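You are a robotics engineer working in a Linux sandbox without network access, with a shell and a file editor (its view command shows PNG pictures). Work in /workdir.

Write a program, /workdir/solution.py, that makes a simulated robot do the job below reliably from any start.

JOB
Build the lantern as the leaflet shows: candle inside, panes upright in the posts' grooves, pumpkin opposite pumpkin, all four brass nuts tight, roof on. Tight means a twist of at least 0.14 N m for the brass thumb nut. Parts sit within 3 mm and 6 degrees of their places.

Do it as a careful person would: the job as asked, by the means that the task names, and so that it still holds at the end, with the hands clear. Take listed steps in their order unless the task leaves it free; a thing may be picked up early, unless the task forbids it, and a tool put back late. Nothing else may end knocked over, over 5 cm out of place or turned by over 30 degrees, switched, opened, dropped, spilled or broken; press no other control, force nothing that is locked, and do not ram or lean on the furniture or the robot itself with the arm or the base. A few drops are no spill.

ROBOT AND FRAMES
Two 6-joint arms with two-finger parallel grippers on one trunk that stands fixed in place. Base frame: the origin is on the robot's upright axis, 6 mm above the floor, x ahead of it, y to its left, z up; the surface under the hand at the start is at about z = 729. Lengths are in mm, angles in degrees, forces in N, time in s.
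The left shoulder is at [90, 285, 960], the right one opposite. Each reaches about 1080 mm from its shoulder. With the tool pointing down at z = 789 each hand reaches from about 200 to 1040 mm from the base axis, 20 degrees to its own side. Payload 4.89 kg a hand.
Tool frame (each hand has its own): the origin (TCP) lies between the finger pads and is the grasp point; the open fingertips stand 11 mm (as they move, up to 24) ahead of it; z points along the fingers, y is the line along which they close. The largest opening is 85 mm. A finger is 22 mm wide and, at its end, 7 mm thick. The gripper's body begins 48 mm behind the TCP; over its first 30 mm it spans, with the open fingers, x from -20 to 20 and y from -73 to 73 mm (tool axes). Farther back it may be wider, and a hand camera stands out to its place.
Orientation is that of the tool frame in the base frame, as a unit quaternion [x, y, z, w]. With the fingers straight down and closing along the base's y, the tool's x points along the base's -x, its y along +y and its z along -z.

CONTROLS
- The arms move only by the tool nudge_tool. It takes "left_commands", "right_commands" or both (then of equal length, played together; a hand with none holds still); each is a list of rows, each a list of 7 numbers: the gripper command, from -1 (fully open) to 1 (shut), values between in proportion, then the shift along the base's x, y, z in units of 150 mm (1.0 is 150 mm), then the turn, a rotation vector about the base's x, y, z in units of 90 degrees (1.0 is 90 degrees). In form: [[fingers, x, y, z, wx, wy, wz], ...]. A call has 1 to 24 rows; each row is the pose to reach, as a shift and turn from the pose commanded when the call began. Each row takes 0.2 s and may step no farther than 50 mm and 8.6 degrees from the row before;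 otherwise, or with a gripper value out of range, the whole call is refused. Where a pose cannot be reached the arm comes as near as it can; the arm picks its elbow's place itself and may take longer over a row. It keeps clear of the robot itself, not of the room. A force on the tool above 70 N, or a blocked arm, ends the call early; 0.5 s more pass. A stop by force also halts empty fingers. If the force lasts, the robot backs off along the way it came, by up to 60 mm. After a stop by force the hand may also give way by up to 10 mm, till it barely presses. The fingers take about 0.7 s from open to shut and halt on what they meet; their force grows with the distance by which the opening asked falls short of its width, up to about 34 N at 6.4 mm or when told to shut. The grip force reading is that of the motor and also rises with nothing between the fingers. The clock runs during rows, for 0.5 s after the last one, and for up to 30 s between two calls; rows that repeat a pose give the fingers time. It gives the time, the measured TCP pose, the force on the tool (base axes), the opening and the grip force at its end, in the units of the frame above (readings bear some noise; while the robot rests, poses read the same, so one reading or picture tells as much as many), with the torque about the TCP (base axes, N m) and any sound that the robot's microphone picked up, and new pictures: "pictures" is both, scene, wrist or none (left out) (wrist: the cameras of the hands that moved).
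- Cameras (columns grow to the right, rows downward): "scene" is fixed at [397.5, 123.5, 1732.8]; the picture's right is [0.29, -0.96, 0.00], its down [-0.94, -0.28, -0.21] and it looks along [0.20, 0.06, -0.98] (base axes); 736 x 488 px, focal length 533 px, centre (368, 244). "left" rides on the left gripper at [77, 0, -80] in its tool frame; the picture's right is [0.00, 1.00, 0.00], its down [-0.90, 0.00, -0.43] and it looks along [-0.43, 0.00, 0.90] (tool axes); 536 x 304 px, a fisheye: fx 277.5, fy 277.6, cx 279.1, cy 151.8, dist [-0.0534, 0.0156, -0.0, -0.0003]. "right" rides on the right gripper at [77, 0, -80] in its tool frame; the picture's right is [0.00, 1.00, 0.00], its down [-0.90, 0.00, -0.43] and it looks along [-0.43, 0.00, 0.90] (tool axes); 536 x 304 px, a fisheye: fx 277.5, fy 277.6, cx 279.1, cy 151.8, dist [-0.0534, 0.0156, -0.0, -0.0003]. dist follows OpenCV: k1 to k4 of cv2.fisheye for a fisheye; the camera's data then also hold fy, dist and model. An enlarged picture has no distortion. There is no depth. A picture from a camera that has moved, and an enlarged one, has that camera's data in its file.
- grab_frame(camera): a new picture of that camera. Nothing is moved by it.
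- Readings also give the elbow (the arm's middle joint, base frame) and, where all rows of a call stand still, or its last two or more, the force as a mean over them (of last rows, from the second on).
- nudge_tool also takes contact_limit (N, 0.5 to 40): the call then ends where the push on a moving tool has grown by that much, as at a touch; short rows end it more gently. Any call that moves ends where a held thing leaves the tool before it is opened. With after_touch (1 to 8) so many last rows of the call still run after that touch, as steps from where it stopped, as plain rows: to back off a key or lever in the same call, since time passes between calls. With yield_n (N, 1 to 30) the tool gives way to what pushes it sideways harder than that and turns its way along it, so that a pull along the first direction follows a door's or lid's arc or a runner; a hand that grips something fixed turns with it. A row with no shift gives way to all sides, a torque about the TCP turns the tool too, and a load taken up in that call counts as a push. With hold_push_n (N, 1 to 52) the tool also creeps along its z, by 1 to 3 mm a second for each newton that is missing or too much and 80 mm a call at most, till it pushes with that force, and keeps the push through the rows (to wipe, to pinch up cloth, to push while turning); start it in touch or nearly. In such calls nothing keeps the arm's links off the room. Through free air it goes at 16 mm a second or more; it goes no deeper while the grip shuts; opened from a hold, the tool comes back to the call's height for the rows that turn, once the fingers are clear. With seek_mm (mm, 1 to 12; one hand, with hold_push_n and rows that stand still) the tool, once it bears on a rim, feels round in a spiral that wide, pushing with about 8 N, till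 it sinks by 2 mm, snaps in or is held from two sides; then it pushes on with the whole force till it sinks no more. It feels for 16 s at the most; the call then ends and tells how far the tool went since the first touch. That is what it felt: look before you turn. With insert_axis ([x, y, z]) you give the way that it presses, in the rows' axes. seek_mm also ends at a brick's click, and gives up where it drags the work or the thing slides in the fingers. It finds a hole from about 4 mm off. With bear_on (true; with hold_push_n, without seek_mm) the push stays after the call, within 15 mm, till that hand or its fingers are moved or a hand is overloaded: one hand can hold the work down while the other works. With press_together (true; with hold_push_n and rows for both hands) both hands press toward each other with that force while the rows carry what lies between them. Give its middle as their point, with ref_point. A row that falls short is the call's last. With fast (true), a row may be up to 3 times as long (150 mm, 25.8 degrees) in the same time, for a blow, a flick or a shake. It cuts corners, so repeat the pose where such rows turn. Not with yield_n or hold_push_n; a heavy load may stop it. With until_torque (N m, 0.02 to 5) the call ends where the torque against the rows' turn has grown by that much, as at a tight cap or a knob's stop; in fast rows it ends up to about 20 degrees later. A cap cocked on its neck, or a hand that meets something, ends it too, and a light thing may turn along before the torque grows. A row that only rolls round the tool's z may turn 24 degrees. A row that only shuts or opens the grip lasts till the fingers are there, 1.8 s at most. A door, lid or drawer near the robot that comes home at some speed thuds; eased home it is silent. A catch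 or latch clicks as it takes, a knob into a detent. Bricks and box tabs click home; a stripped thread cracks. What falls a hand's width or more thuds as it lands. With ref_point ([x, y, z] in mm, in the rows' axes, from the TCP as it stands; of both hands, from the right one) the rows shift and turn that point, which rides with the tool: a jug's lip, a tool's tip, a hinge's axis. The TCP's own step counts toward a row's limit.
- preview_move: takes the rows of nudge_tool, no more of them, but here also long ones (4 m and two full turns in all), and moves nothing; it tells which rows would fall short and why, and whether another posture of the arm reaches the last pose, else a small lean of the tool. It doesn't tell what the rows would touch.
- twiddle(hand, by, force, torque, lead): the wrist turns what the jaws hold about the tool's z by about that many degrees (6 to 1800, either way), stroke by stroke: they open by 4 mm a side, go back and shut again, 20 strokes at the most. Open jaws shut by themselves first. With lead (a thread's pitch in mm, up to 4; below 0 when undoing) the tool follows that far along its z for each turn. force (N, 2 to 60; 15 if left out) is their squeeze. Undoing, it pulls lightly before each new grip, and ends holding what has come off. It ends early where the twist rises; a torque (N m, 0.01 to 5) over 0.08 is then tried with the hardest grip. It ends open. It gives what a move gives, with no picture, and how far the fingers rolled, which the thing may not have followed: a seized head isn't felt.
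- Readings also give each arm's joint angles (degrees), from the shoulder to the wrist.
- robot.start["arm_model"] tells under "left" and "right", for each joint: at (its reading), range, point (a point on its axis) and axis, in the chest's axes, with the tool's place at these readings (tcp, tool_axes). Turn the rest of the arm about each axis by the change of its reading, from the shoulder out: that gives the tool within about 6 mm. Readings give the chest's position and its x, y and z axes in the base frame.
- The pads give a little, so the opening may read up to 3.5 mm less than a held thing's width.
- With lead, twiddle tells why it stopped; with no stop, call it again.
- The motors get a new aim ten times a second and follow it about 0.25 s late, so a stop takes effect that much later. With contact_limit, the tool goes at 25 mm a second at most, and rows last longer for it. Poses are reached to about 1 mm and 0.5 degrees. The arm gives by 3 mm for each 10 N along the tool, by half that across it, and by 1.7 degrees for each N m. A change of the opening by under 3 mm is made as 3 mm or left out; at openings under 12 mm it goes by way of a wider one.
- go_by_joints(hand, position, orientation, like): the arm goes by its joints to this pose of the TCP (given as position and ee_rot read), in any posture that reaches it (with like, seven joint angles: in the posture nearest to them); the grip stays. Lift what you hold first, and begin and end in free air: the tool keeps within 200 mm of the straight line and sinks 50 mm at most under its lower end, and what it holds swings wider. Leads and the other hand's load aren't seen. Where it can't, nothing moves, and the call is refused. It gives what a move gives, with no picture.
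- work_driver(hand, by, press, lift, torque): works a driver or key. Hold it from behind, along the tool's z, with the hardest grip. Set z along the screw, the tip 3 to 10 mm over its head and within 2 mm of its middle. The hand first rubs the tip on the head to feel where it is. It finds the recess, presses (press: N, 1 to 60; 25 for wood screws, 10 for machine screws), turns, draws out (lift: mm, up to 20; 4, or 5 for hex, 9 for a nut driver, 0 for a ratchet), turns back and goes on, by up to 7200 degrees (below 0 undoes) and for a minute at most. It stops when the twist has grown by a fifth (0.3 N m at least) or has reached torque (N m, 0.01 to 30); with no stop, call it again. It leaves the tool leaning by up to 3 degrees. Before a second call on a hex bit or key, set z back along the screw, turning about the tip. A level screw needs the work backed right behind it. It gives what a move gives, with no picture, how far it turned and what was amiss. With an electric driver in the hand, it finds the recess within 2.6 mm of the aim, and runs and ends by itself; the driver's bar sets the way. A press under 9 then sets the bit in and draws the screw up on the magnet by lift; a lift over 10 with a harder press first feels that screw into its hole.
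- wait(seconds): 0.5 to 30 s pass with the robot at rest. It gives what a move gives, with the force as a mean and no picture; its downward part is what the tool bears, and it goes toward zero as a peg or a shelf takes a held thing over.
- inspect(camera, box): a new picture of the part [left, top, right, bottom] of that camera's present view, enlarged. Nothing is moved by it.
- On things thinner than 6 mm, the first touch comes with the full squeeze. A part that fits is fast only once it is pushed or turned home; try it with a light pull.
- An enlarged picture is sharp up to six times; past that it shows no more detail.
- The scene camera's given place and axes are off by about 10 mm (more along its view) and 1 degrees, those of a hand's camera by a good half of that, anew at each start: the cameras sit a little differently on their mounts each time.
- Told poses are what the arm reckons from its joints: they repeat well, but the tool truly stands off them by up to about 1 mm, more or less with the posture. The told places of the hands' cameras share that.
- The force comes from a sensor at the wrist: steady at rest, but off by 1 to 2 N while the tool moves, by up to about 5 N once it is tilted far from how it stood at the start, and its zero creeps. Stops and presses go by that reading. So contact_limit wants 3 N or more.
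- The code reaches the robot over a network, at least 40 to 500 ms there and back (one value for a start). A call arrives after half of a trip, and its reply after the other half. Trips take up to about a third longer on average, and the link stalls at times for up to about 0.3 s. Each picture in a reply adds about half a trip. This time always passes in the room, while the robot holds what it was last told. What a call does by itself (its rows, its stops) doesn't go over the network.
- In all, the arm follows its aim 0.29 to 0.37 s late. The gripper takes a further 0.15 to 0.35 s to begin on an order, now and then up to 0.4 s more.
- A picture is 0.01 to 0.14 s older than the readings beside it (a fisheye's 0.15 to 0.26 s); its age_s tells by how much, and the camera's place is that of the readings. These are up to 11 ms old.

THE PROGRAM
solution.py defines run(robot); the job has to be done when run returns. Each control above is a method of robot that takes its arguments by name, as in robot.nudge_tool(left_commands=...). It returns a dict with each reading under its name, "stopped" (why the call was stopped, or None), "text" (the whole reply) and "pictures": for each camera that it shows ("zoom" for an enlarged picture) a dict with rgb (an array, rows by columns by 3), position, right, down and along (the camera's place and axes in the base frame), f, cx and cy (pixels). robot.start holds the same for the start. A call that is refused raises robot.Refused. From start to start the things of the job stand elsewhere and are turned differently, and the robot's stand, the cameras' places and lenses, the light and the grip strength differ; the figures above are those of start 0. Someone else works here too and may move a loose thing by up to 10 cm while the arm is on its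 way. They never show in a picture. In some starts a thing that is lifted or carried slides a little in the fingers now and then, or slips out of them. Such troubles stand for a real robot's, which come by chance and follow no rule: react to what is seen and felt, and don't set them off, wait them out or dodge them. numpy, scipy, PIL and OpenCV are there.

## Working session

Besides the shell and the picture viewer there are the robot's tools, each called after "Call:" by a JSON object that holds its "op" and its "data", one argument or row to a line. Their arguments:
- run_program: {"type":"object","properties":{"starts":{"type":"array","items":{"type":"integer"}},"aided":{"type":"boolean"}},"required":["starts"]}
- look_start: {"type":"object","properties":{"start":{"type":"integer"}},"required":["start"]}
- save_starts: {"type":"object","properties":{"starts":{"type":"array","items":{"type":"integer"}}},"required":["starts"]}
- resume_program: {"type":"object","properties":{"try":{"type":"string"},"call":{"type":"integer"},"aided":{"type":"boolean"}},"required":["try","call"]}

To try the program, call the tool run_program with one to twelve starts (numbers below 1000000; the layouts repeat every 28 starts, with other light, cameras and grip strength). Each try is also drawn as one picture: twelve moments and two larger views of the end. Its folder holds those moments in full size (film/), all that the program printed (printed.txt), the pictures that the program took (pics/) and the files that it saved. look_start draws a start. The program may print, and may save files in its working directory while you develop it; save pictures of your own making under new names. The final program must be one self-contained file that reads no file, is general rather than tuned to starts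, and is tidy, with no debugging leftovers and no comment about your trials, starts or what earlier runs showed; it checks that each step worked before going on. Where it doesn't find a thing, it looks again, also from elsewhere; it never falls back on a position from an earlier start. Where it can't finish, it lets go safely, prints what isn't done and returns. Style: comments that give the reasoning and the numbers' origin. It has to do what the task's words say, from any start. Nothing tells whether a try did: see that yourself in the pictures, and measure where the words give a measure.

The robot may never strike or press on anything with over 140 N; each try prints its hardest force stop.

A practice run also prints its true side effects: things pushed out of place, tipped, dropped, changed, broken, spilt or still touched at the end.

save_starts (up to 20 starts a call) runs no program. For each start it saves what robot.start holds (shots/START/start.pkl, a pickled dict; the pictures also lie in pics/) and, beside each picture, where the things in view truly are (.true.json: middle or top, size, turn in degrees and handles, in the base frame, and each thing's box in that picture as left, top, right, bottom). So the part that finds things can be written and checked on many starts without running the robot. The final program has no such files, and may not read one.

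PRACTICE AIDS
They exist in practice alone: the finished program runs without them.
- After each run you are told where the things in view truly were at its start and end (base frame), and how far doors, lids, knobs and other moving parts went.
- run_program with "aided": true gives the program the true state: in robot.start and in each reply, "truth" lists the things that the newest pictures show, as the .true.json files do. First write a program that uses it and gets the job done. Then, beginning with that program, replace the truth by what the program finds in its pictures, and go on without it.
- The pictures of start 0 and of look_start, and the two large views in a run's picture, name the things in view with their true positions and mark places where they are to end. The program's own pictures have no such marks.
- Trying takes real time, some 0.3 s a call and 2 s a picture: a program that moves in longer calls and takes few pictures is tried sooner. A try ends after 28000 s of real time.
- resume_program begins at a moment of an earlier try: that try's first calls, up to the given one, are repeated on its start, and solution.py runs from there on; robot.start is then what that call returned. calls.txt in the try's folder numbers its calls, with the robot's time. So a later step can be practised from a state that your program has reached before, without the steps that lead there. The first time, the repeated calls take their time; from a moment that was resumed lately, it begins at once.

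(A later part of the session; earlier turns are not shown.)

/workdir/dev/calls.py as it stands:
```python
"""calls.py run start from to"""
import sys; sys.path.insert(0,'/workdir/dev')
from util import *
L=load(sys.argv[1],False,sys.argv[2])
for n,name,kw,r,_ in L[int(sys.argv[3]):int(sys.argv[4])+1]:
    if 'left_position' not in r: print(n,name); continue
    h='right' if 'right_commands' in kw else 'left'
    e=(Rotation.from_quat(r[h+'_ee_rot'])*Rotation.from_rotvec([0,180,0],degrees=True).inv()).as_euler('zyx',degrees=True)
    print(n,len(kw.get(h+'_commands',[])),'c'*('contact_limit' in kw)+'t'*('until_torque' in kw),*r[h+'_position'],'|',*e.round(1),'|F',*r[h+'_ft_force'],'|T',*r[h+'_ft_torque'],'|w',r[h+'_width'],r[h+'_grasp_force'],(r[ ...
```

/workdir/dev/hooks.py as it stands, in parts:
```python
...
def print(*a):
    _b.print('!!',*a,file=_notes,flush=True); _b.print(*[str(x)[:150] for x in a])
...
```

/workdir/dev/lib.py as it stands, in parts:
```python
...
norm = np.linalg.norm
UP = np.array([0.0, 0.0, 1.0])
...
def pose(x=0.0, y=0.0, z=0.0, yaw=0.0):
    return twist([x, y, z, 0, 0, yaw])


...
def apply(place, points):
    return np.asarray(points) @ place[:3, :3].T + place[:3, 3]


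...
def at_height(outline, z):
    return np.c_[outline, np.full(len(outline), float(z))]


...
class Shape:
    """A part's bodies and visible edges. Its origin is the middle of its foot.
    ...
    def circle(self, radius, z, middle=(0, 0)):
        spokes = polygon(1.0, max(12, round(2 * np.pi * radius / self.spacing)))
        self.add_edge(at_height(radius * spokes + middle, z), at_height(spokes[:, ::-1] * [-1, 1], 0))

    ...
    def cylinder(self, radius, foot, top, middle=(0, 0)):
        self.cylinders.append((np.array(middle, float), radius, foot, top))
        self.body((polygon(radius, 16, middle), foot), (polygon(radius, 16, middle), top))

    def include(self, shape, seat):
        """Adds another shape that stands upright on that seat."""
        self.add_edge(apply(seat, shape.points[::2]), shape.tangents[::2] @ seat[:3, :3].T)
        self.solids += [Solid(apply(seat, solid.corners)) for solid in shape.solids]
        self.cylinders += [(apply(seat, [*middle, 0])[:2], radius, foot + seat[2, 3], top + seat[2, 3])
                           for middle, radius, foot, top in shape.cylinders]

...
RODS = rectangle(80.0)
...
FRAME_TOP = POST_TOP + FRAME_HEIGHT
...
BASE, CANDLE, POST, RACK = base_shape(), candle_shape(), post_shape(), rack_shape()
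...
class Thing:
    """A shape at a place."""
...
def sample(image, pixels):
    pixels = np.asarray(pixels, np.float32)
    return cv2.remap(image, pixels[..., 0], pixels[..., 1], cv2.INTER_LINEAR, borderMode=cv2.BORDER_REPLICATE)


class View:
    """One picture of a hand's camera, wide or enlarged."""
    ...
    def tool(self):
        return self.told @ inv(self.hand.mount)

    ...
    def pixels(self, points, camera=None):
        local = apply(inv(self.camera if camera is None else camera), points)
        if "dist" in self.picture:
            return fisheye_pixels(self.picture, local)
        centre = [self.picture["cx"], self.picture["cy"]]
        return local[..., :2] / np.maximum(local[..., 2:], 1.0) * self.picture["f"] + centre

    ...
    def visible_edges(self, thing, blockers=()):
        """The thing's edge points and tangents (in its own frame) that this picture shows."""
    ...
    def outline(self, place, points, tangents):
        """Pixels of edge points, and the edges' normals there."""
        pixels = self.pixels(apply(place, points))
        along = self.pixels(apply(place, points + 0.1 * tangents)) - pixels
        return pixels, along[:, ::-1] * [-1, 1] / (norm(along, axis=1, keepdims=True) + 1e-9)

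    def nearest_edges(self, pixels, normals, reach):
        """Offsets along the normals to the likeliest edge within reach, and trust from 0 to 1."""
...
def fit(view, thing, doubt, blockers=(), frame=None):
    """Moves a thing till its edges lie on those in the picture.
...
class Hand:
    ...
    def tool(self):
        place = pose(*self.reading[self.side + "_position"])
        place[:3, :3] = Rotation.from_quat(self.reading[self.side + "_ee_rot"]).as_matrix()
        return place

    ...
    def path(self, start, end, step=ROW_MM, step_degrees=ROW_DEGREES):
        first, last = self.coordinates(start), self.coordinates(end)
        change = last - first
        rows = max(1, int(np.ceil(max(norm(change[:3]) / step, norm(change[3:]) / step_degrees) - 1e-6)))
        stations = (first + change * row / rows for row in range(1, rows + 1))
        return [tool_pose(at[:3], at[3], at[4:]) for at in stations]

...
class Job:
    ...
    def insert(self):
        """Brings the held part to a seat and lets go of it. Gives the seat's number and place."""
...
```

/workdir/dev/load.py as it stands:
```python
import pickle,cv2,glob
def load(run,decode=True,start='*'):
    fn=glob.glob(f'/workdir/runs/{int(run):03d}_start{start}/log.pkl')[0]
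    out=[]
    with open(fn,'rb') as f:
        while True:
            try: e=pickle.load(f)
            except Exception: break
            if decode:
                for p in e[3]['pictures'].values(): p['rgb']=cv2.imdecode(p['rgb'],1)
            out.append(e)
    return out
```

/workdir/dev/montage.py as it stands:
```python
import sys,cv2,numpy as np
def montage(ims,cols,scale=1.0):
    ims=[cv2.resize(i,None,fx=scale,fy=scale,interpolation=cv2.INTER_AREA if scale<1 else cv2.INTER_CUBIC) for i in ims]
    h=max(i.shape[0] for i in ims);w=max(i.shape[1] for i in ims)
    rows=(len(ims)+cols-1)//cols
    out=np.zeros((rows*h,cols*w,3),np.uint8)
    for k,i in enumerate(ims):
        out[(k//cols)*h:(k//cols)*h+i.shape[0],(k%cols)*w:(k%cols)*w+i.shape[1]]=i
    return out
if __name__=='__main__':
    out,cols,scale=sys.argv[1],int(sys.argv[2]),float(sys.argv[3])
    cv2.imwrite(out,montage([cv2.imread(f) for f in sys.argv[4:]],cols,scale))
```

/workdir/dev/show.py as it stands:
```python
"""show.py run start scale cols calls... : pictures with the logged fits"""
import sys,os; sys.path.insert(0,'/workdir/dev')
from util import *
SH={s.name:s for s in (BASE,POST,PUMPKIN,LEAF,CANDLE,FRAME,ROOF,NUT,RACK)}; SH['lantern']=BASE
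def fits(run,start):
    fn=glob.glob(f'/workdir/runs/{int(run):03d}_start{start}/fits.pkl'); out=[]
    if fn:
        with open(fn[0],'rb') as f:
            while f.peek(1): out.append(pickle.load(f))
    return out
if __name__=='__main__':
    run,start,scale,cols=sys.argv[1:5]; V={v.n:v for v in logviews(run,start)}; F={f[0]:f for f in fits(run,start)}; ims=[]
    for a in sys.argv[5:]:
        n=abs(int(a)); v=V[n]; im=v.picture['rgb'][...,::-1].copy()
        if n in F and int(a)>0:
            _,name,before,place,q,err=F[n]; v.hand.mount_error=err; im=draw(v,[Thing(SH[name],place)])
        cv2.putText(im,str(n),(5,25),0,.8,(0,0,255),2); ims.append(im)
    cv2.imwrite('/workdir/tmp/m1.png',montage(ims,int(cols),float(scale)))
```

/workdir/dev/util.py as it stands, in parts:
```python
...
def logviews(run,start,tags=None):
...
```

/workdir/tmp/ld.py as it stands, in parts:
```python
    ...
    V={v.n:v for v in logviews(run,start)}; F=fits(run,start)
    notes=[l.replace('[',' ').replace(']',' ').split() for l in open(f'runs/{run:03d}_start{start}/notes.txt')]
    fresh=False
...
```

```bash
cd /workdir && grep -n -E 'nut\?|!!|calibrated|checkpoint' runs/020_start6/notes.txt | cut -c1-200 | tail -18; python3 dev/calls.py 20 6 1166 1186 j | cut -c1-230 | grep -v inspect; python3 - <<'E'
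import sys; sys.path.insert(0,'dev')
from util import *
L=load(20,True,6)
ims=[L[-1][3]['pictures']['scene']['rgb'][...,::-1], L[0][3]['pictures']['scene']['rgb'][...,::-1]]
cv2.imwrite('tmp/m1.png',np.hstack(ims))
E
```

```text
353:894 checkpoint
364:916 checkpoint
375:940 checkpoint
376:943 nut? 0.89 0.89 [721.87 -13.49 741.42 -0.00 0.00 8.94]
421:1051 checkpoint
422:1055 nut? 0.93 0.89 [755.86 -247.95 743.04 -0.36 -0.24 -1.54]
423:1077 calibrated 11 [-4.03 0.87 1.71 0.21 0.26 0.19] [756.59 -250.73 740.16 0.00 0.00 -1.58]
429:1093 checkpoint
430:1097 nut? 0.89 0.87 [495.04 -2.74 741.56 -0.00 0.00 -1.86]
450:1149 checkpoint
451:1152 nut? 0.90 0.87 [593.40 -56.78 741.41 -0.00 0.00 8.19]
461:1174 checkpoint
462:1178 nut? 0.90 0.96 [873.79 -181.98 740.94 0.00 0.00 -8.19]
464:!! nut: the right hand did not arrive: stopped in row 8 (right hand): the force on the tool passed its limit at 126 N (the readings are from after the stop); the commanded pose is now the measured
465:1181 checkpoint
466:1184 nut? 0.90 0.97 [873.20 -182.06 740.90 0.00 0.01 -8.08]
468:!! nut: the right hand did not arrive: stopped in row 9 (right hand): the force on the tool passed its limit at 155 N (the readings are from after the stop); the commanded pose is now the measured
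469:!! GAVE UP the right hand did not arrive: stopped in row 9 (right hand): the force on the tool passed its limit at 155 N (the readings are from after the stop); the commanded pose is now the measu
1166 3  450.6 -208.5 897.1 | 16.4 0.3 0.4 |F 1.3 1.0 -0.3 |T -0.13 0.17 0.02 |w 19.7 38.5  47.8 39.1 0.0 73.5 112.0 90.1 64.1
1167 3  450.6 -208.5 897.3 | 16.2 0.2 0.4 |F 1.7 0.7 0.2 |T -0.08 0.22 0.0 |w 19.7 39.1  47.8 39.1 0.0 73.4 111.9 90.2 63.9
1168 13 c 449.9 -209.3 889.2 | 16.2 0.2 0.4 |F 0.3 0.3 0.6 |T -0.11 0.19 0.02 |w 19.7 38.9 row 11 : the force on the tool changed b 47.8 39.5 0.0 74.0 113.0 90.1 64.0
1169 9  450.8 -209.7 889.2 | -43.5 -0.2 0.3 |F 0.7 0.3 0.0 |T -0.09 0.18 0.04 |w 19.7 38.9  47.9 39.5 0.0 74.1 113.5 90.4 4.4
1170 3  450.8 -209.7 889.2 | -43.5 -0.2 0.3 |F 1.7 0.3 0.1 |T -0.03 0.23 0.03 |w 31.3 0.1  47.9 39.5 0.0 74.1 113.5 90.4 4.4
1171 3  450.9 -209.8 941.0 | -43.5 -0.2 0.3 |F 1.4 0.7 0.2 |T -0.08 0.19 0.0 |w 31.3 0.0  47.9 36.9 0.0 70.4 107.3 90.4 4.4
1172 9  438.1 -159.4 961.4 | 0.5 -0.1 0.5 |F 1.3 0.3 0.0 |T -0.04 0.18 0.01 |w 85.3 0.1  45.8 29.5 0.0 79.3 108.5 90.3 46.3
1175 grab_frame
1176 19  359.7 449.6 1105.9 | 0.5 0.2 0.5 |F 1.6 0.4 -0.1 |T -0.04 0.22 0.0 |w 85.3 0.1  -31.7 -31.3 0.0 117.7 86.4 90.4 -31.2
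1177 19  750.0 -186.1 961.1 | 0.2 0.1 0.1 |F -0.5 -0.5 0.7 |T 0.1 -0.07 0.02 |w 84.7 0.0  8.1 34.3 0.0 71.7 105.9 89.9 7.9
1179 9  873.0 -181.3 880.9 | -7.8 0.3 0.4 |F -0.4 0.1 1.4 |T -0.05 0.08 0.07 |w 30.7 0.0 row 8 (right hand): the force on the tool passed it 7.1 56.1 0.0 44.7 100.4 89.6 14.9
1180 3  872.9 -181.1 881.2 | -7.8 0.4 0.3 |F 0.9 0.5 0.7 |T -0.06 0.12 0.04 |w 30.7 0.1  7.2 56.2 0.0 44.5 100.3 89.7 15.0
1181 3  873.0 -181.2 941.1 | -7.8 0.3 0.3 |F -0.9 -0.5 -0.2 |T 0.07 -0.13 -0.01 |w 30.7 0.0  7.2 54.7 0.0 38.5 92.8 89.7 15.0
1182 grab_frame
1183 6  749.2 -181.4 961.4 | 0.3 0.6 0.2 |F 0.0 0.4 0.2 |T -0.05 0.01 0.01 |w 85.3 0.1  8.4 34.6 0.0 71.0 105.1 89.7 8.0
1185 9  874.3 -179.7 876.3 | -7.0 -1.0 1.2 |F -3.6 0.1 1.4 |T 0.0 -0.19 0.1 |w 30.7 0.1 row 9 (right hand): the force on the tool passed it 7.0 55.6 0.0 46.8 103.4 88.9 14.0
1186 3  874.1 -179.7 876.5 | -7.2 -0.8 1.0 |F -4.0 0.1 2.1 |T 0.02 -0.18 0.13 |w 30.7 0.1  7.1 55.7 0.0 46.5 103.0 89.1 14.3
```

View /workdir/tmp/m1.png

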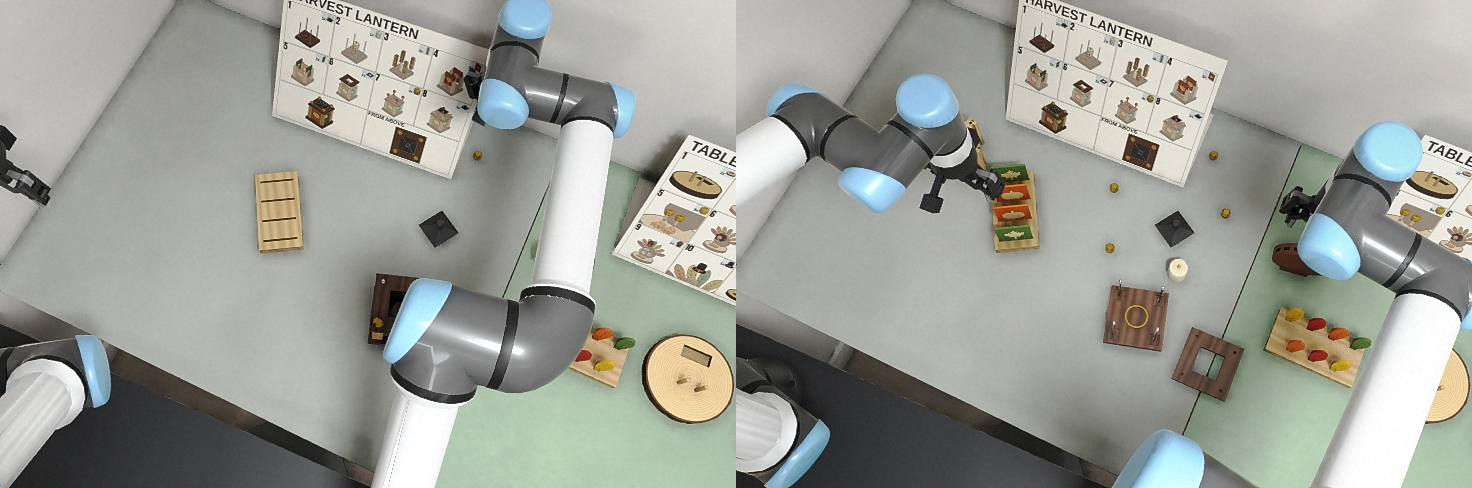

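```bash
cd /workdir
python3 - <<'E'
import sys; sys.path.insert(0,'dev')
from util import *
V=[v for v in logviews(20,6) if 'dist' in v.picture][:12]
ims=[]
for v in V[4:12]:
    im=v.picture['rgb'][...,::-1].copy(); cv2.putText(im,f'{v.n} {v.tool[:2,3].round()}',(5,20),0,.6,(0,0,255),2); ims.append(im)
cv2.imwrite('tmp/m1.png',montage(ims,3,1))
E
```

```text
(no output)
```

View /workdir/tmp/m1.png

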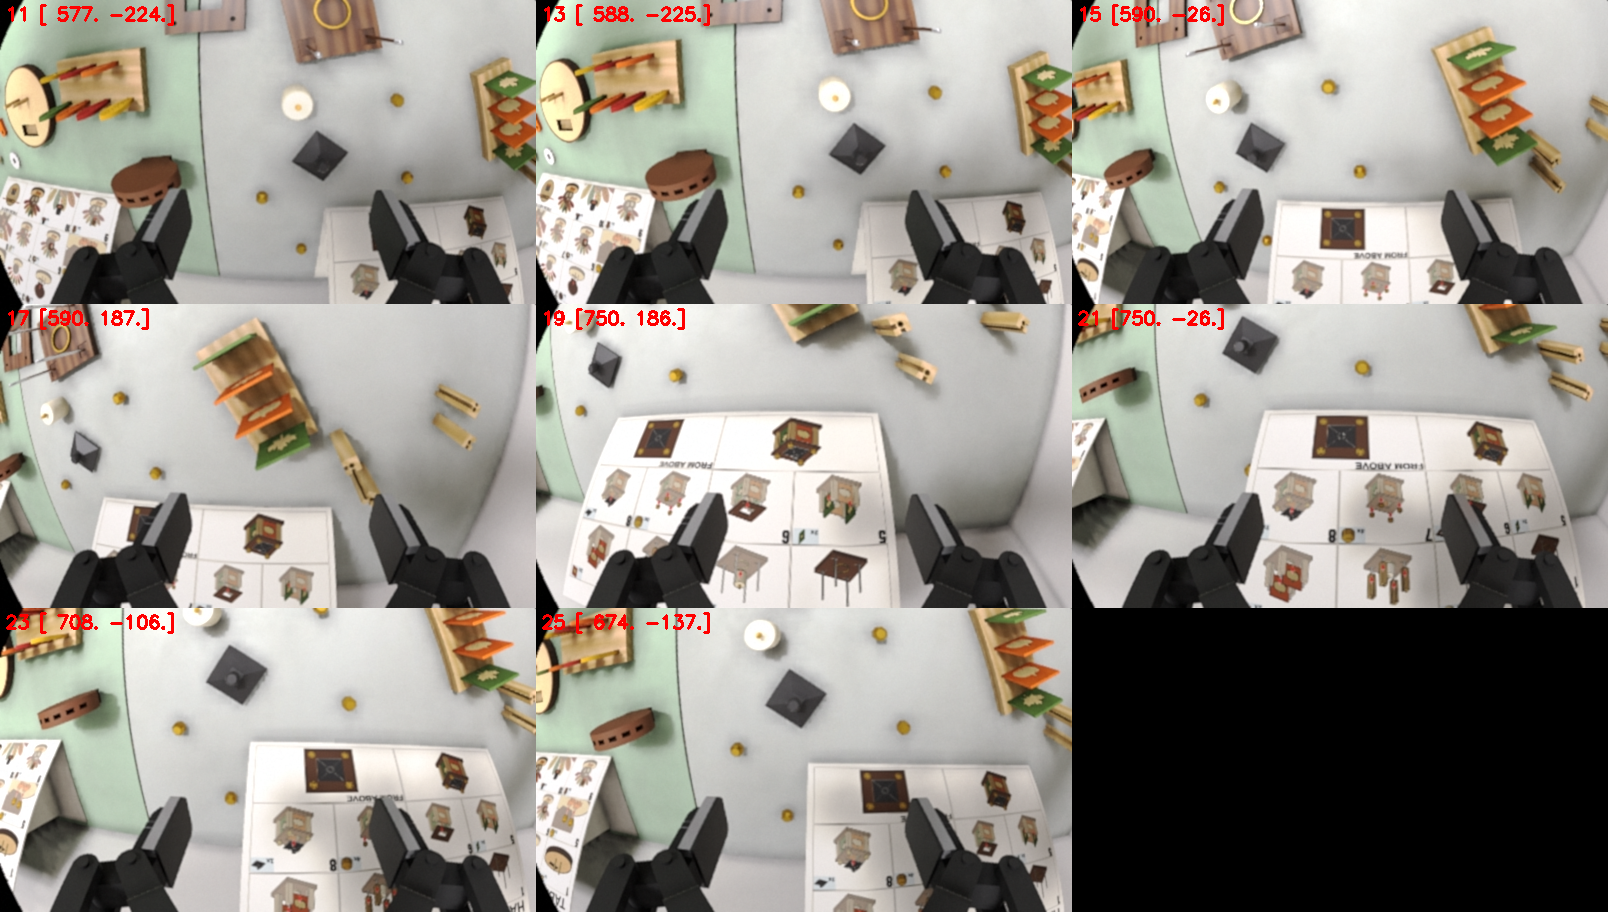

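```bash
cd /workdir && cat > tmp/leaf.py <<'E'
import sys; sys.path.insert(0,'dev')
from util import *
from show import fits
V={v.n:v for v in logviews(20,6) if 'dist' in v.picture}
err=[f for f in fits(20,6) if f[0]>50][0][5]
for v in V.values(): v.hand.mount_error=err
def tri(obs):
    f=lambda p: np.ravel([V[n].pixels(p)-u for n,u in obs])
    r=optimize.least_squares(f,[800,0,760]); return r.x,abs(r.fun).max()
a=tri([(19,(84,113)),(21,(193,107)),(23,(251,135)),(25,(272,157)),(15,(206,201))]); b=tri([(19,(342,109)),(21,(461,117)),(17,(330,205)),(23,(487,141))])
print(a,b)
print(tri([(19,(193,154)),(21,(351,164)),(23,(403,195))]))
print(tri([(19,(183,219)),(21,(360,234)),(17,(187,300))][:2]))
a,b=a[0],b[0]
ims=[]
for lean in(35,):
  u=(b-a)/norm(b-a); w=np.cross(u,UP)*np.sin(np.radians(lean))+UP*np.cos(np.radians(lean))
  G=(a+b)/2+np.arange(230,-230,-1)[None,:,None]*u+np.arange(380,-30,-1)[:,None,None]*w
  for n in(19,21,23,25,13): ims.append(sample(V[n].picture['rgb'],V[n].pixels(G))[...,::-1])
  L=load(20,True,6); sv=View(L[0][3]['pictures']['scene'],V[19].hand); ims.append(sample(sv.picture['rgb'],sv.pixels(G,sv.told))[...,::-1])
cv2.imwrite('tmp/m1.png',montage(ims,3,1))
E
python3 tmp/leaf.py
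```

```text
(array([ 782.19, -148.57,  745.27]), np.float64(1.8759288706570487)) (array([785.17, 270.14, 748.44]), np.float64(1.0766158569117579))
(array([840.42,  69.5 , 798.86]), np.float64(8.145188307777573))
(array([890.33,  68.62, 869.15]), np.float64(6.779622093472597))
```

View /workdir/tmp/m1.png

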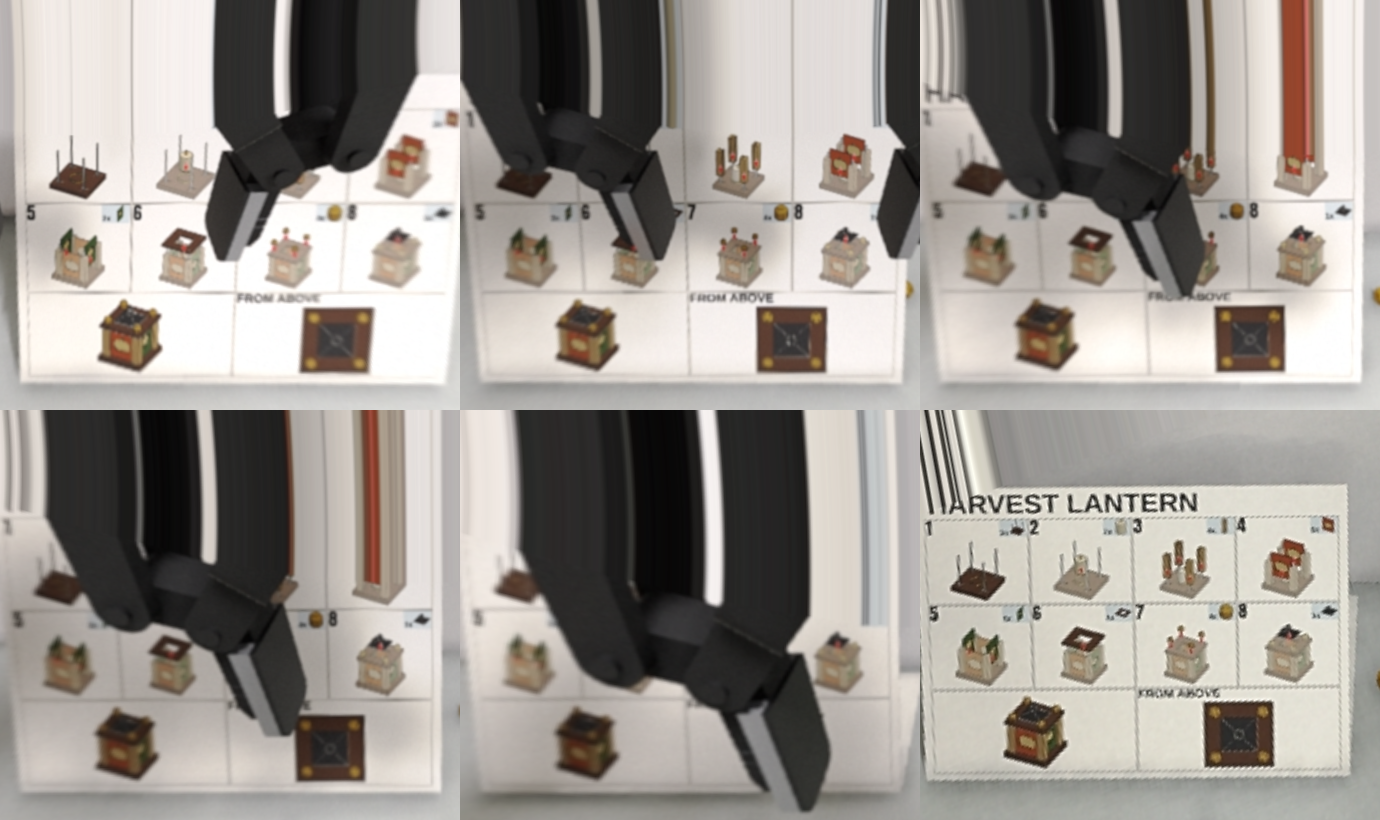

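```bash
cd /workdir
python3 - <<'E'
import sys; sys.path.insert(0,'dev')
from util import *
for run,s in ((16,1),(16,2),(20,7),(20,9),(20,8),(20,15)):
    L=load(run,False,s); last=None
    for n,name,kw,r,_ in L[1:]:
        if name!='nudge_tool': continue
        h='right' if 'right_commands' in kw else 'left'; f=kw[h+'_commands'][-1][0]
        if f>.99 and (last is None): last=(n,r['clock'],r[h+'_position'])
        if f<.99: last=None
        if r['stopped'] and 'force' not in r['stopped'] and 'torque' not in r['stopped']:
            print(s,n,'grip',last,'at',r['clock'],r[h+'_position'],len(kw[h+'_commands']),r[h+'_width'],r['stopped'][:90], [l for l in r['text'].split('\n') if 'sound' in l or 'thud' in l])
E
python3 dev/digest.py 20 15 | cut -c1-250 | head -9
```

```text
1 107 grip (105, 198.3, [491.4, 461.8, 814.5]) at 201.5 [491.6, 461.3, 910.6] 6 0.0 stopped in row 4 (left hand): the held thing left the tool; the commanded pose is now the  []
2 146 grip (143, 239.3, [659.0, 554.5, 810.4]) at 244.9 [620.6, 418.0, 965.0] 15 0.0 stopped in row 7 (left hand): the held thing left the tool; the commanded pose is now the  ['heard: thud']
7 381 grip (379, 577.6, [585.4, 447.3, 820.7]) at 581.2 [585.0, 447.3, 974.3] 6 0.0 stopped in row 6 (left hand): the held thing left the tool; the commanded pose is now the  []
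9 484 grip (482, 640.1, [513.5, 404.5, 823.6]) at 643.3 [513.1, 404.3, 977.8] 6 0.0 stopped in row 6 (left hand): the held thing left the tool; the commanded pose is now the  ['heard: thud']
8 753 grip (750, 1186.3, [671.4, -229.8, 755.4]) at 1190.6 [671.5, -229.3, 909.4] 6 0.0 stopped in row 1 (right hand): the held thing left the tool; the commanded pose is now the ['heard: thud']
== 020_start15
 lantern?.80 calibrated 12 [0.87 6.72 -0.38 0.41 -0.13 0.28] [538.37 141.52 733.60 0.00 0.00 62.96]
51 candle?.79/.77 L v2 sits.57/0.56
73 post?.84/.82 L v96 v3 v0 sits.91/0.80
104 post?.93/.81 SLID(q0.39 -0.23 -1.42) !!post: the post has turned in the fingers SLID(q0.47 -2.05 -1.8) s(.50 2.60) v4 s(.50 2.55) v2
133 post?.92/.78 L v3 v3 v4 s(.73 1.33) v4 s(.71 1.30) v4 s(.72 1.30) v4 s(.72 1.30) v4 s(.67 1.26) v4 s(.66 1.26) v4 L v1 sits.83/0.98
202 post?.93/.91 SLID(q0.34 -0.1 11.32) s(.52 8.95) v-1 sits.80/0.83
226 post?.75/.98 L v97 v96 v3 v3 v3 v4 s(.49 0.06) v3 v3 v3 v4 v3 v3 L v96 v96 v97 v0 sits.79/0.83
333 pumpkin?.92/.76 L v0 sits.99/0.73(2.44 -0.47 -0.01)
```

```bash
cd /workdir
grep -E '^(9[4-9][0-9]|10[0-5][0-9]) ' runs/020_start6/notes.txt | grep -v slide | cut -c1-110 | head -40; cat > tmp/lq.py <<'E'
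import sys; sys.path.insert(0,'/workdir/dev')
from util import *
from show import fits,SH
def states(run,start):
    S={}
    with open(f'/workdir/runs/{run:03d}_start{start}/states.pkl','rb') as f:
        while f.peek(1): n,s=pickle.load(f); S[n]=s
    return S
if __name__=='__main__':
  ims=[]
  for start,n in ((17,673),(10,683),(6,954)):
    S=states(20,start); st=S[max(k for k in S if k<n)]; sh=Shape('lantern')
    for p in((BASE,pose()),*[(SH[a],b) for a,b in st['built']]): sh.include(*p)
    v={v.n:v for v in logviews(20,start)}[n]; F=fits(20,start); f=[f for f in F if f[0]==n][0]; g=[f for f in F if f[0]==n-1][0]; v.hand.mount_error=f[5]
    t=Thing(sh,f[3]); P,T=v.visible_edges(t,[Thing(SH[g[1]],g[3])]); px,nm=v.outline(t.place,P,T); o,tr=v.nearest_edges(px,nm,3); met=(tr>.1)*np.exp(-(o/1.5)**2)
    im=v.picture['rgb'][...,::-1].copy()
    for u,m in zip(px,met): cv2.circle(im,tuple(int(a) for a in u.round()),1,(0,255,0) if m>.5 else (0,0,255),-1)
    ims.append(im)
  cv2.imwrite('tmp/m1.png',montage(ims,3,1))
E
python3 tmp/lq.py
```

```text
940   sits 0.87 0.90 [0.59 -0.85 0.58 -0.07 -0.05 0.20] 1345.40
940 checkpoint
943 nut? 0.89 0.89 [721.87 -13.49 741.42 -0.00 0.00 8.94]
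943   cost 7.61
945   again 0.93 [-0.10 0.09 0.79 0.00 0.00 0.07]
949   gripped 19.70 [0.30 -0.37 -0.20 -0.12 0.11 0.05]
953   load [0.22 -0.25 0.05 -0.22 -0.00 0.02] 0.87 [-0.25 0.37 -0.00] 0.86 [-0.30 0.45 -0.12] 19.70
954   lantern 0.61 [0.70 -0.68 0.20]
954   guides
960   lowered [0.00 0.00] [0.11 -0.02] 6.03 [0.21 -0.01 -0.08]
965   lowered [-0.30 0.10] [-0.39 0.18] 5.33 [0.21 -0.01 -0.08]
969   lowered [0.10 -0.60] [-0.09 -0.72] 6.03 [0.21 -0.01 -0.08]
973   lowered [0.50 0.40] [0.01 0.28] 5.93 [0.21 -0.01 -0.08]
978   lowered [0.80 0.00] [0.51 -0.22] 6.13 [0.21 -0.01 -0.08]
982   lowered [0.50 0.80] [0.41 0.78] 6.13 [0.21 -0.01 -0.08]
986   load [-0.03 -0.01 0.04 -0.13 0.00 -0.05] 0.86 [-0.18 0.27 -0.00] 0.86 [-0.26 0.39 -0.20] 19.70
987   lantern 0.59 [-0.18 0.04 -0.01]
987   guides
990   lowered [0.00 0.00] [-0.22 0.12] 5.53 [-0.13 -0.06 -0.02]
997   lowered [0.40 -0.20] [0.38 -0.08] 6.03 [-0.13 -0.06 -0.02]
1001   lowered [-0.30 -0.70] [-0.52 0.02] 5.23 [-0.13 -0.06 -0.02]
1008   lowered [0.00 -0.80] [-0.52 -0.38] 5.43 [-0.13 -0.06 -0.02]
1013   lowered [0.30 0.80] [-0.32 0.92] 5.03 [-0.13 -0.06 -0.02]
1020   lowered [0.30 -0.90] [0.78 -1.18] 6.63 [-0.13 -0.06 -0.02]
1026   lowered [0.70 0.60] [-0.72 0.62] 1.73 [-0.13 -0.06 -0.14]
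1029   stroke 4.03 False 0.01 [1.90 0.00 4.40] 19.70
1031   stroke 3.33 False 0.01 [0.10 1.20 3.50] 19.70
1033   stroke 2.63 False 0.01 [0.80 1.30 3.60] 19.70
1035   stroke 1.93 False 0.02 [0.70 1.00 3.50] 19.70
1037   stroke 1.23 False 0.01 [1.30 0.70 3.80] 19.70
1039   stroke 0.53 False 0.00 [1.20 0.80 3.20] 19.70
1042   stroke 0.02 True -0.12 [1.60 0.40 0.90] 19.70
1046   twist [-0.01 0.19 0.22] [0.20 1.90 7.20] 19.70
1050   lantern 0.60 [0.21 -0.54 -0.29]
1051   sits 0.87 0.66 [-0.75 0.78 0.40 0.19 -0.04 -4.58] 1541.00
1051 checkpoint
1055 nut? 0.93 0.89 [755.86 -247.95 743.04 -0.36 -0.24 -1.54]
```

View /workdir/tmp/m1.png

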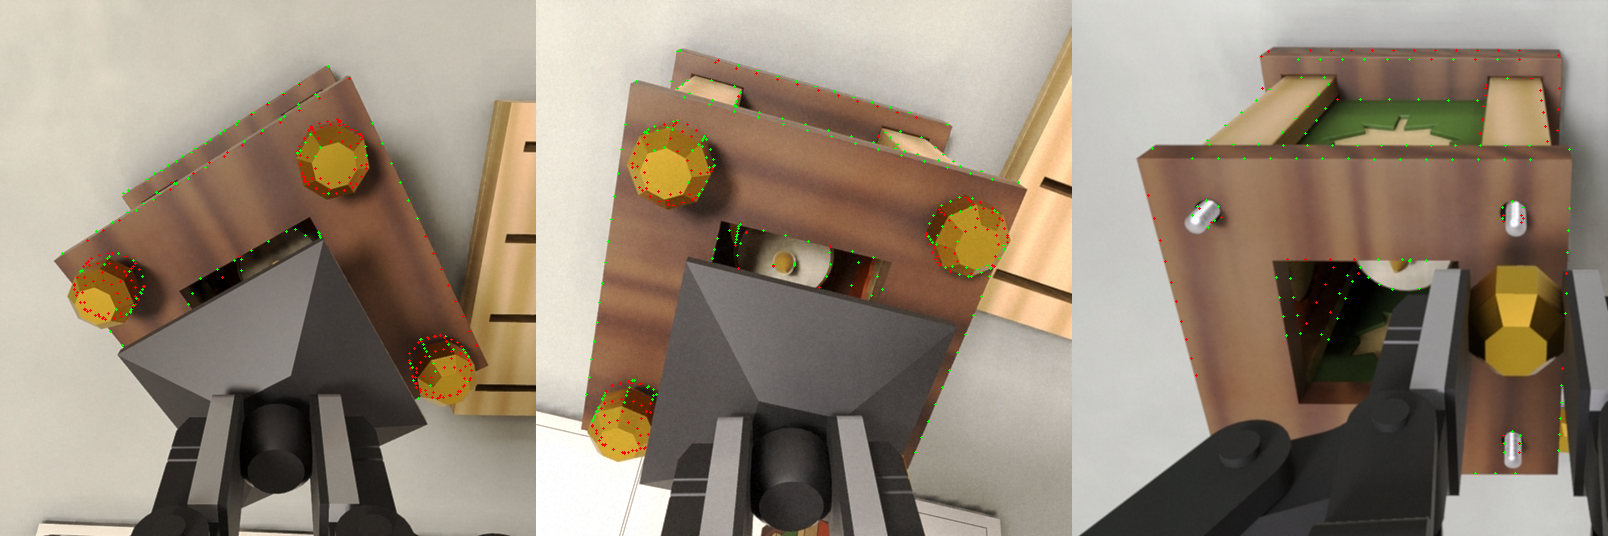

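```bash
cd /workdir && cat > tmp/tip.py <<'E'
import sys; sys.path.insert(0,'/workdir/tmp')
from lq import *
TIP=Shape('tip',None,0,0.8); TIP.cylinder(2.5,1.0,8.6); TIP.circle(2.5,8.6)
TIP=Shape('tip',None,0,0.8); TIP.cylinder(2.5,1.0,8.6); TIP.circle(1.7,9.5)
ims=[]
for run,start in [(20,s) for s in (5,6,10,11,15,16,17)]+[(16,1),(16,3),(16,4)]:
    V={v.n:v for v in logviews(run,start)}; F=fits(run,start)
    notes=[l.replace('[',' ').replace(']',' ').split() for l in open(f'runs/{run:03d}_start{start}/notes.txt')]
    for i,w in enumerate(notes):
        if len(w)>1 and w[1]=='guides':
            n=int(w[0]); f=[f for f in F if f[0]==n][-1]; g=[f for f in F if f[0]==n-1][0]
            if g[1]!='nut': continue
            v=V[n]; v.hand.mount_error=f[5]
            rods=apply(f[3],at_height(RODS,FRAME_TOP)); rod=rods[norm(rods-g[3][:3,3],axis=1).argmin()]
            t=Thing(TIP,pose(*rod)); q,p=fit(v,t,(1,1,.02,.02,.02,.02))
            T=[]
            for u in notes[i+1:]:
                if len(u)>1 and u[1] in('load','checkpoint'): break
                if len(u)>1 and u[1]=='lowered': T.append(f"{norm(np.array(u[4:6],float)):.1f}>{norm(np.array(u[4:6],float)-(p[:2,3]-rod[:2])):.1f}{'+' if float(u[6])<2 else '-'}")
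            print(start,n,f'{q:.2f}',p[:2,3]-rod[:2],*T)
            c=v.pixels(rod+[0,0,5]).astype(int); im=v.picture['rgb'][c[1]-30:c[1]+30,c[0]-25:c[0]+25,::-1]
            if im.shape[:2]==(60,50):
                im=cv2.resize(im,None,fx=4,fy=4,interpolation=cv2.INTER_CUBIC); P,_=v.visible_edges(Thing(TIP,p))
                for u in v.pixels(apply(p,P)): cv2.circle(im,tuple(((u-c+[25,30]+.5)*4).astype(int).tolist()),1,(255,0,0),-1)
                ims.append(im)
cv2.imwrite('tmp/m1.png',montage(ims[::3][:14],7,1))
E
python3 tmp/tip.py
```

```text
5 413 0.77 [ 0.83 -0.37] 0.4>0.7+
5 482 0.81 [0.51 0.29] 0.5>0.8+
5 505 0.78 [ 0.53 -0.21] 0.5>0.5- 0.4>0.8- 1.1>1.6+
5 538 0.79 [0.58 0.06] 0.4>0.9+
6 954 0.66 [0.21 0.92] 0.1>0.9- 0.4>1.0- 0.7>1.7- 0.3>0.7- 0.6>1.2- 0.9>0.2-
6 987 0.65 [0.25 0.95] 0.3>1.0- 0.4>1.0- 0.5>1.2- 0.6>1.5- 1.0>0.6- 1.4>2.2- 1.0>1.0+
6 1109 0.85 [ 0.3  -0.15] 0.3>0.6- 0.3>0.3- 0.7>1.0- 0.1>0.4- 0.5>0.3- 0.4>0.7+
6 1163 0.67 [ 0.19 -0.15] 1.4>1.5+
10 504 0.73 [0.25 0.49] 1.1>1.4+
10 597 0.81 [0.74 0.42] 0.7>0.9+
10 621 0.77 [ 0.59 -0.21] 0.4>0.4+
10 644 0.78 [ 0.38 -0.12] 0.2>0.5- 0.4>0.8- 0.7>0.3- 1.1>1.4+
11 696 0.77 [ 0.38 -0.36] 0.6>0.8- 0.5>0.9- 0.1>0.6- 0.1>0.4- 0.8>0.3- 0.4>0.7-
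11 737 0.77 [ 0.47 -0.15] 0.2>0.3- 1.4>1.8+
11 787 0.82 [1.28 0.2 ] 0.6>1.2+
11 808 0.81 [ 1.05 -0.56] 0.4>1.2+
11 833 0.81 [ 1.03 -0.16] 1.2>0.5+
15 454 0.81 [0.76 0.45] 0.6>0.4+
15 498 0.76 [0.47 0.5 ] 0.8>1.3+
15 522 0.76 [ 0.69 -0.03] 0.8>1.0+
15 547 0.72 [0.35 0.19] 0.3>0.6- 0.3>0.7- 0.4>0.4- 0.6>0.6- 1.2>1.4- 1.3>1.0-
15 582 0.73 [0.36 0.22] 0.3>0.1- 1.2>1.6+
16 366 0.75 [0.73 0.21] 0.7>1.4+
16 410 0.79 [1.02 0.14] 0.6>1.0+
16 430 0.79 [0.9  0.35] 0.5>0.5+
16 526 0.80 [0.82 0.44] 0.4>0.6+
17 519 0.85 [ 1.57 -0.16] 0.7>0.9+
17 574 0.71 [ 1.16 -0.22] 0.2>1.3+
17 594 0.81 [ 1.4  -0.36] 0.7>1.3+
17 616 0.79 [ 1.52 -0.13] 0.7>0.9+
1 446 0.78 [0.39 0.29] 1.0>1.4+
1 501 0.78 [ 0.94 -0.04] 0.6>0.5- 0.7>1.0+
3 327 0.78 [ 0.78 -0.34] 0.3>1.2+
3 382 0.77 [ 0.77 -0.52] 0.5>0.5+
3 405 0.80 [ 1.14 -0.25] 0.6>0.9+
3 428 0.76 [ 0.89 -0.08] 0.5>1.4+
4 302 0.75 [ 0.19 -0.1 ] 0.7>0.7- 0.1>0.3- 0.5>0.3- 0.7>0.8+
4 357 0.77 [0.71 0.2 ] 1.1>1.8+
4 383 0.74 [ 0.91 -0.  ] 0.9>0.1+
4 407 0.76 [1.54 0.25] 0.7>0.9+
```

View /workdir/tmp/m1.png

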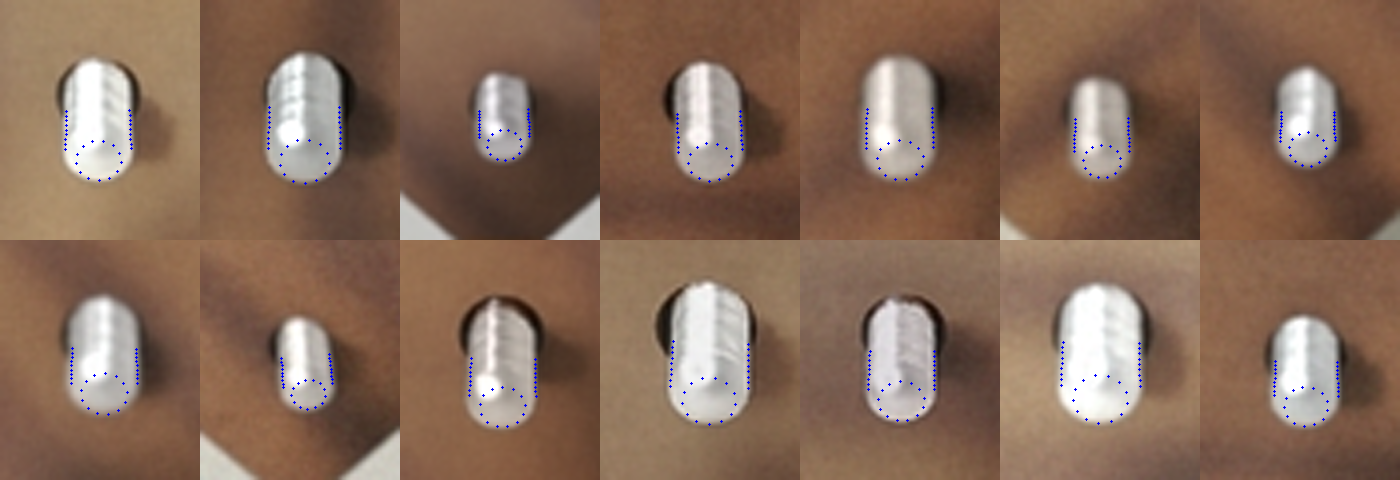

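```bash
cd /workdir && cat > tmp/tip.py <<'E'
import sys; sys.path.insert(0,'/workdir/tmp')
from lq import *
TIP=Shape('tip',None,0,0.8); TIP.cylinder(2.5,0,9.5); TIP.circle(2.5,9.5); TIP.circle(2.5,0)
D=[]
for run,start in [(20,s) for s in (5,6,10,11,15,16,17)]+[(16,1),(16,3),(16,4)]:
    V={v.n:v for v in logviews(run,start)}; F=fits(run,start)
    notes=[l.replace('[',' ').replace(']',' ').split() for l in open(f'runs/{run:03d}_start{start}/notes.txt')]
    for i,w in enumerate(notes):
        if len(w)>1 and w[1]=='guides':
            n=int(w[0]); f=[f for f in F if f[0]==n][-1]; g=[f for f in F if f[0]==n-1][0]
            if g[1]!='nut': continue
            v=V[n]; v.hand.mount_error=f[5]
            rods=apply(f[3],at_height(RODS,FRAME_TOP)); rod=rods[norm(rods-g[3][:3,3],axis=1).argmin()]
            t=Thing(TIP,pose(*rod)); q,p=fit(v,t,(1,1,.02,.02,.02,.02)); R=v.tool[:2,:2].T
            T=[]
            for u in notes[i+1:]:
                if len(u)>1 and u[1] in('load','checkpoint'): break
                if len(u)>1 and u[1]=='lowered': b=np.array(u[4:6],float); D.append((R@b,R@(b-(p[:2,3]-rod[:2])),float(u[6])<2,start)); T.append(f'({D[-1][1][0]:.1f} {D[-1][1][1]:.1f} h{float(u[6]):.1f})')
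            if len(T)>1: print(start,n,R@(p[:2,3]-rod[:2]),*T)
im=np.full((500,1000,3),255,np.uint8)
for k in(0,1):
    c=np.array([250+500*k,250])
    for r in(.5,1,1.5): cv2.circle(im,tuple(c.tolist()),int(r*140),(200,200,200),1)
    for d in D: cv2.putText(im,str(d[3]),tuple((c+d[k]*140-[5,-5]).astype(int).tolist()),0,.45,(0,160,0) if d[2] else (0,0,255),1+d[2])
cv2.imwrite('tmp/m1.png',im)
E
python3 tmp/tip.py
```

```text
5 505 [ 0.38 -0.2 ] (-0.5 -0.3 h4.2) (-0.5 0.6 h4.2) (0.7 -0.0 h0.6)
6 954 [0.49 0.81] (-0.6 -0.9 h6.0) (-0.2 -0.5 h5.3) (-0.2 -1.5 h6.0) (-0.6 -0.5 h5.9) (-0.9 -1.2 h6.1) (-1.1 -0.2 h6.1)
6 987 [0.44 0.82] (-0.3 -0.6 h5.5) (-0.8 -1.0 h6.0) (0.1 -0.7 h5.2) (0.2 -1.0 h5.4) (-0.4 0.2 h5.0) (-0.9 -2.2 h6.6) (0.1 -0.0 h1.7)
6 1109 [ 0.4  -0.02] (-0.2 0.0 h4.7) (-0.6 -0.2 h4.7) (0.2 0.4 h4.7) (-0.4 -0.1 h5.0) (-0.9 0.3 h5.4) (-0.1 -0.3 h1.3)
10 644 [ 0.54 -0.21] (-0.4 0.1 h4.8) (-0.3 0.6 h4.5) (-1.2 0.0 h4.7) (0.5 -0.3 h1.2)
11 696 [ 0.49 -0.25] (-0.3 -0.3 h4.8) (-0.1 -0.1 h4.5) (-0.5 0.4 h5.3) (-0.6 0.3 h5.3) (-1.0 -0.3 h5.8) (-0.2 -0.0 h5.2)
11 737 [ 0.48 -0.06] (-0.7 -0.0 h4.8) (0.7 0.7 h1.1)
15 547 [0.61 0.06] (-0.4 0.2 h5.2) (-0.3 -0.1 h4.8) (-1.0 -0.3 h5.6) (-0.7 0.5 h5.4) (-0.3 -1.2 h5.7) (-1.9 -0.2 h6.5)
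15 582 [0.59 0.08] (-0.9 0.0 h5.4) (0.5 -0.5 h0.9)
1 501 [-0.07 -0.05] (-0.5 -0.3 h4.1) (-0.1 -0.6 h0.8)
4 302 [ 0.68 -0.12] (-0.4 -0.5 h4.5) (-0.7 0.2 h4.6) (-1.2 0.0 h5.3) (-0.1 -0.2 h0.8)
```

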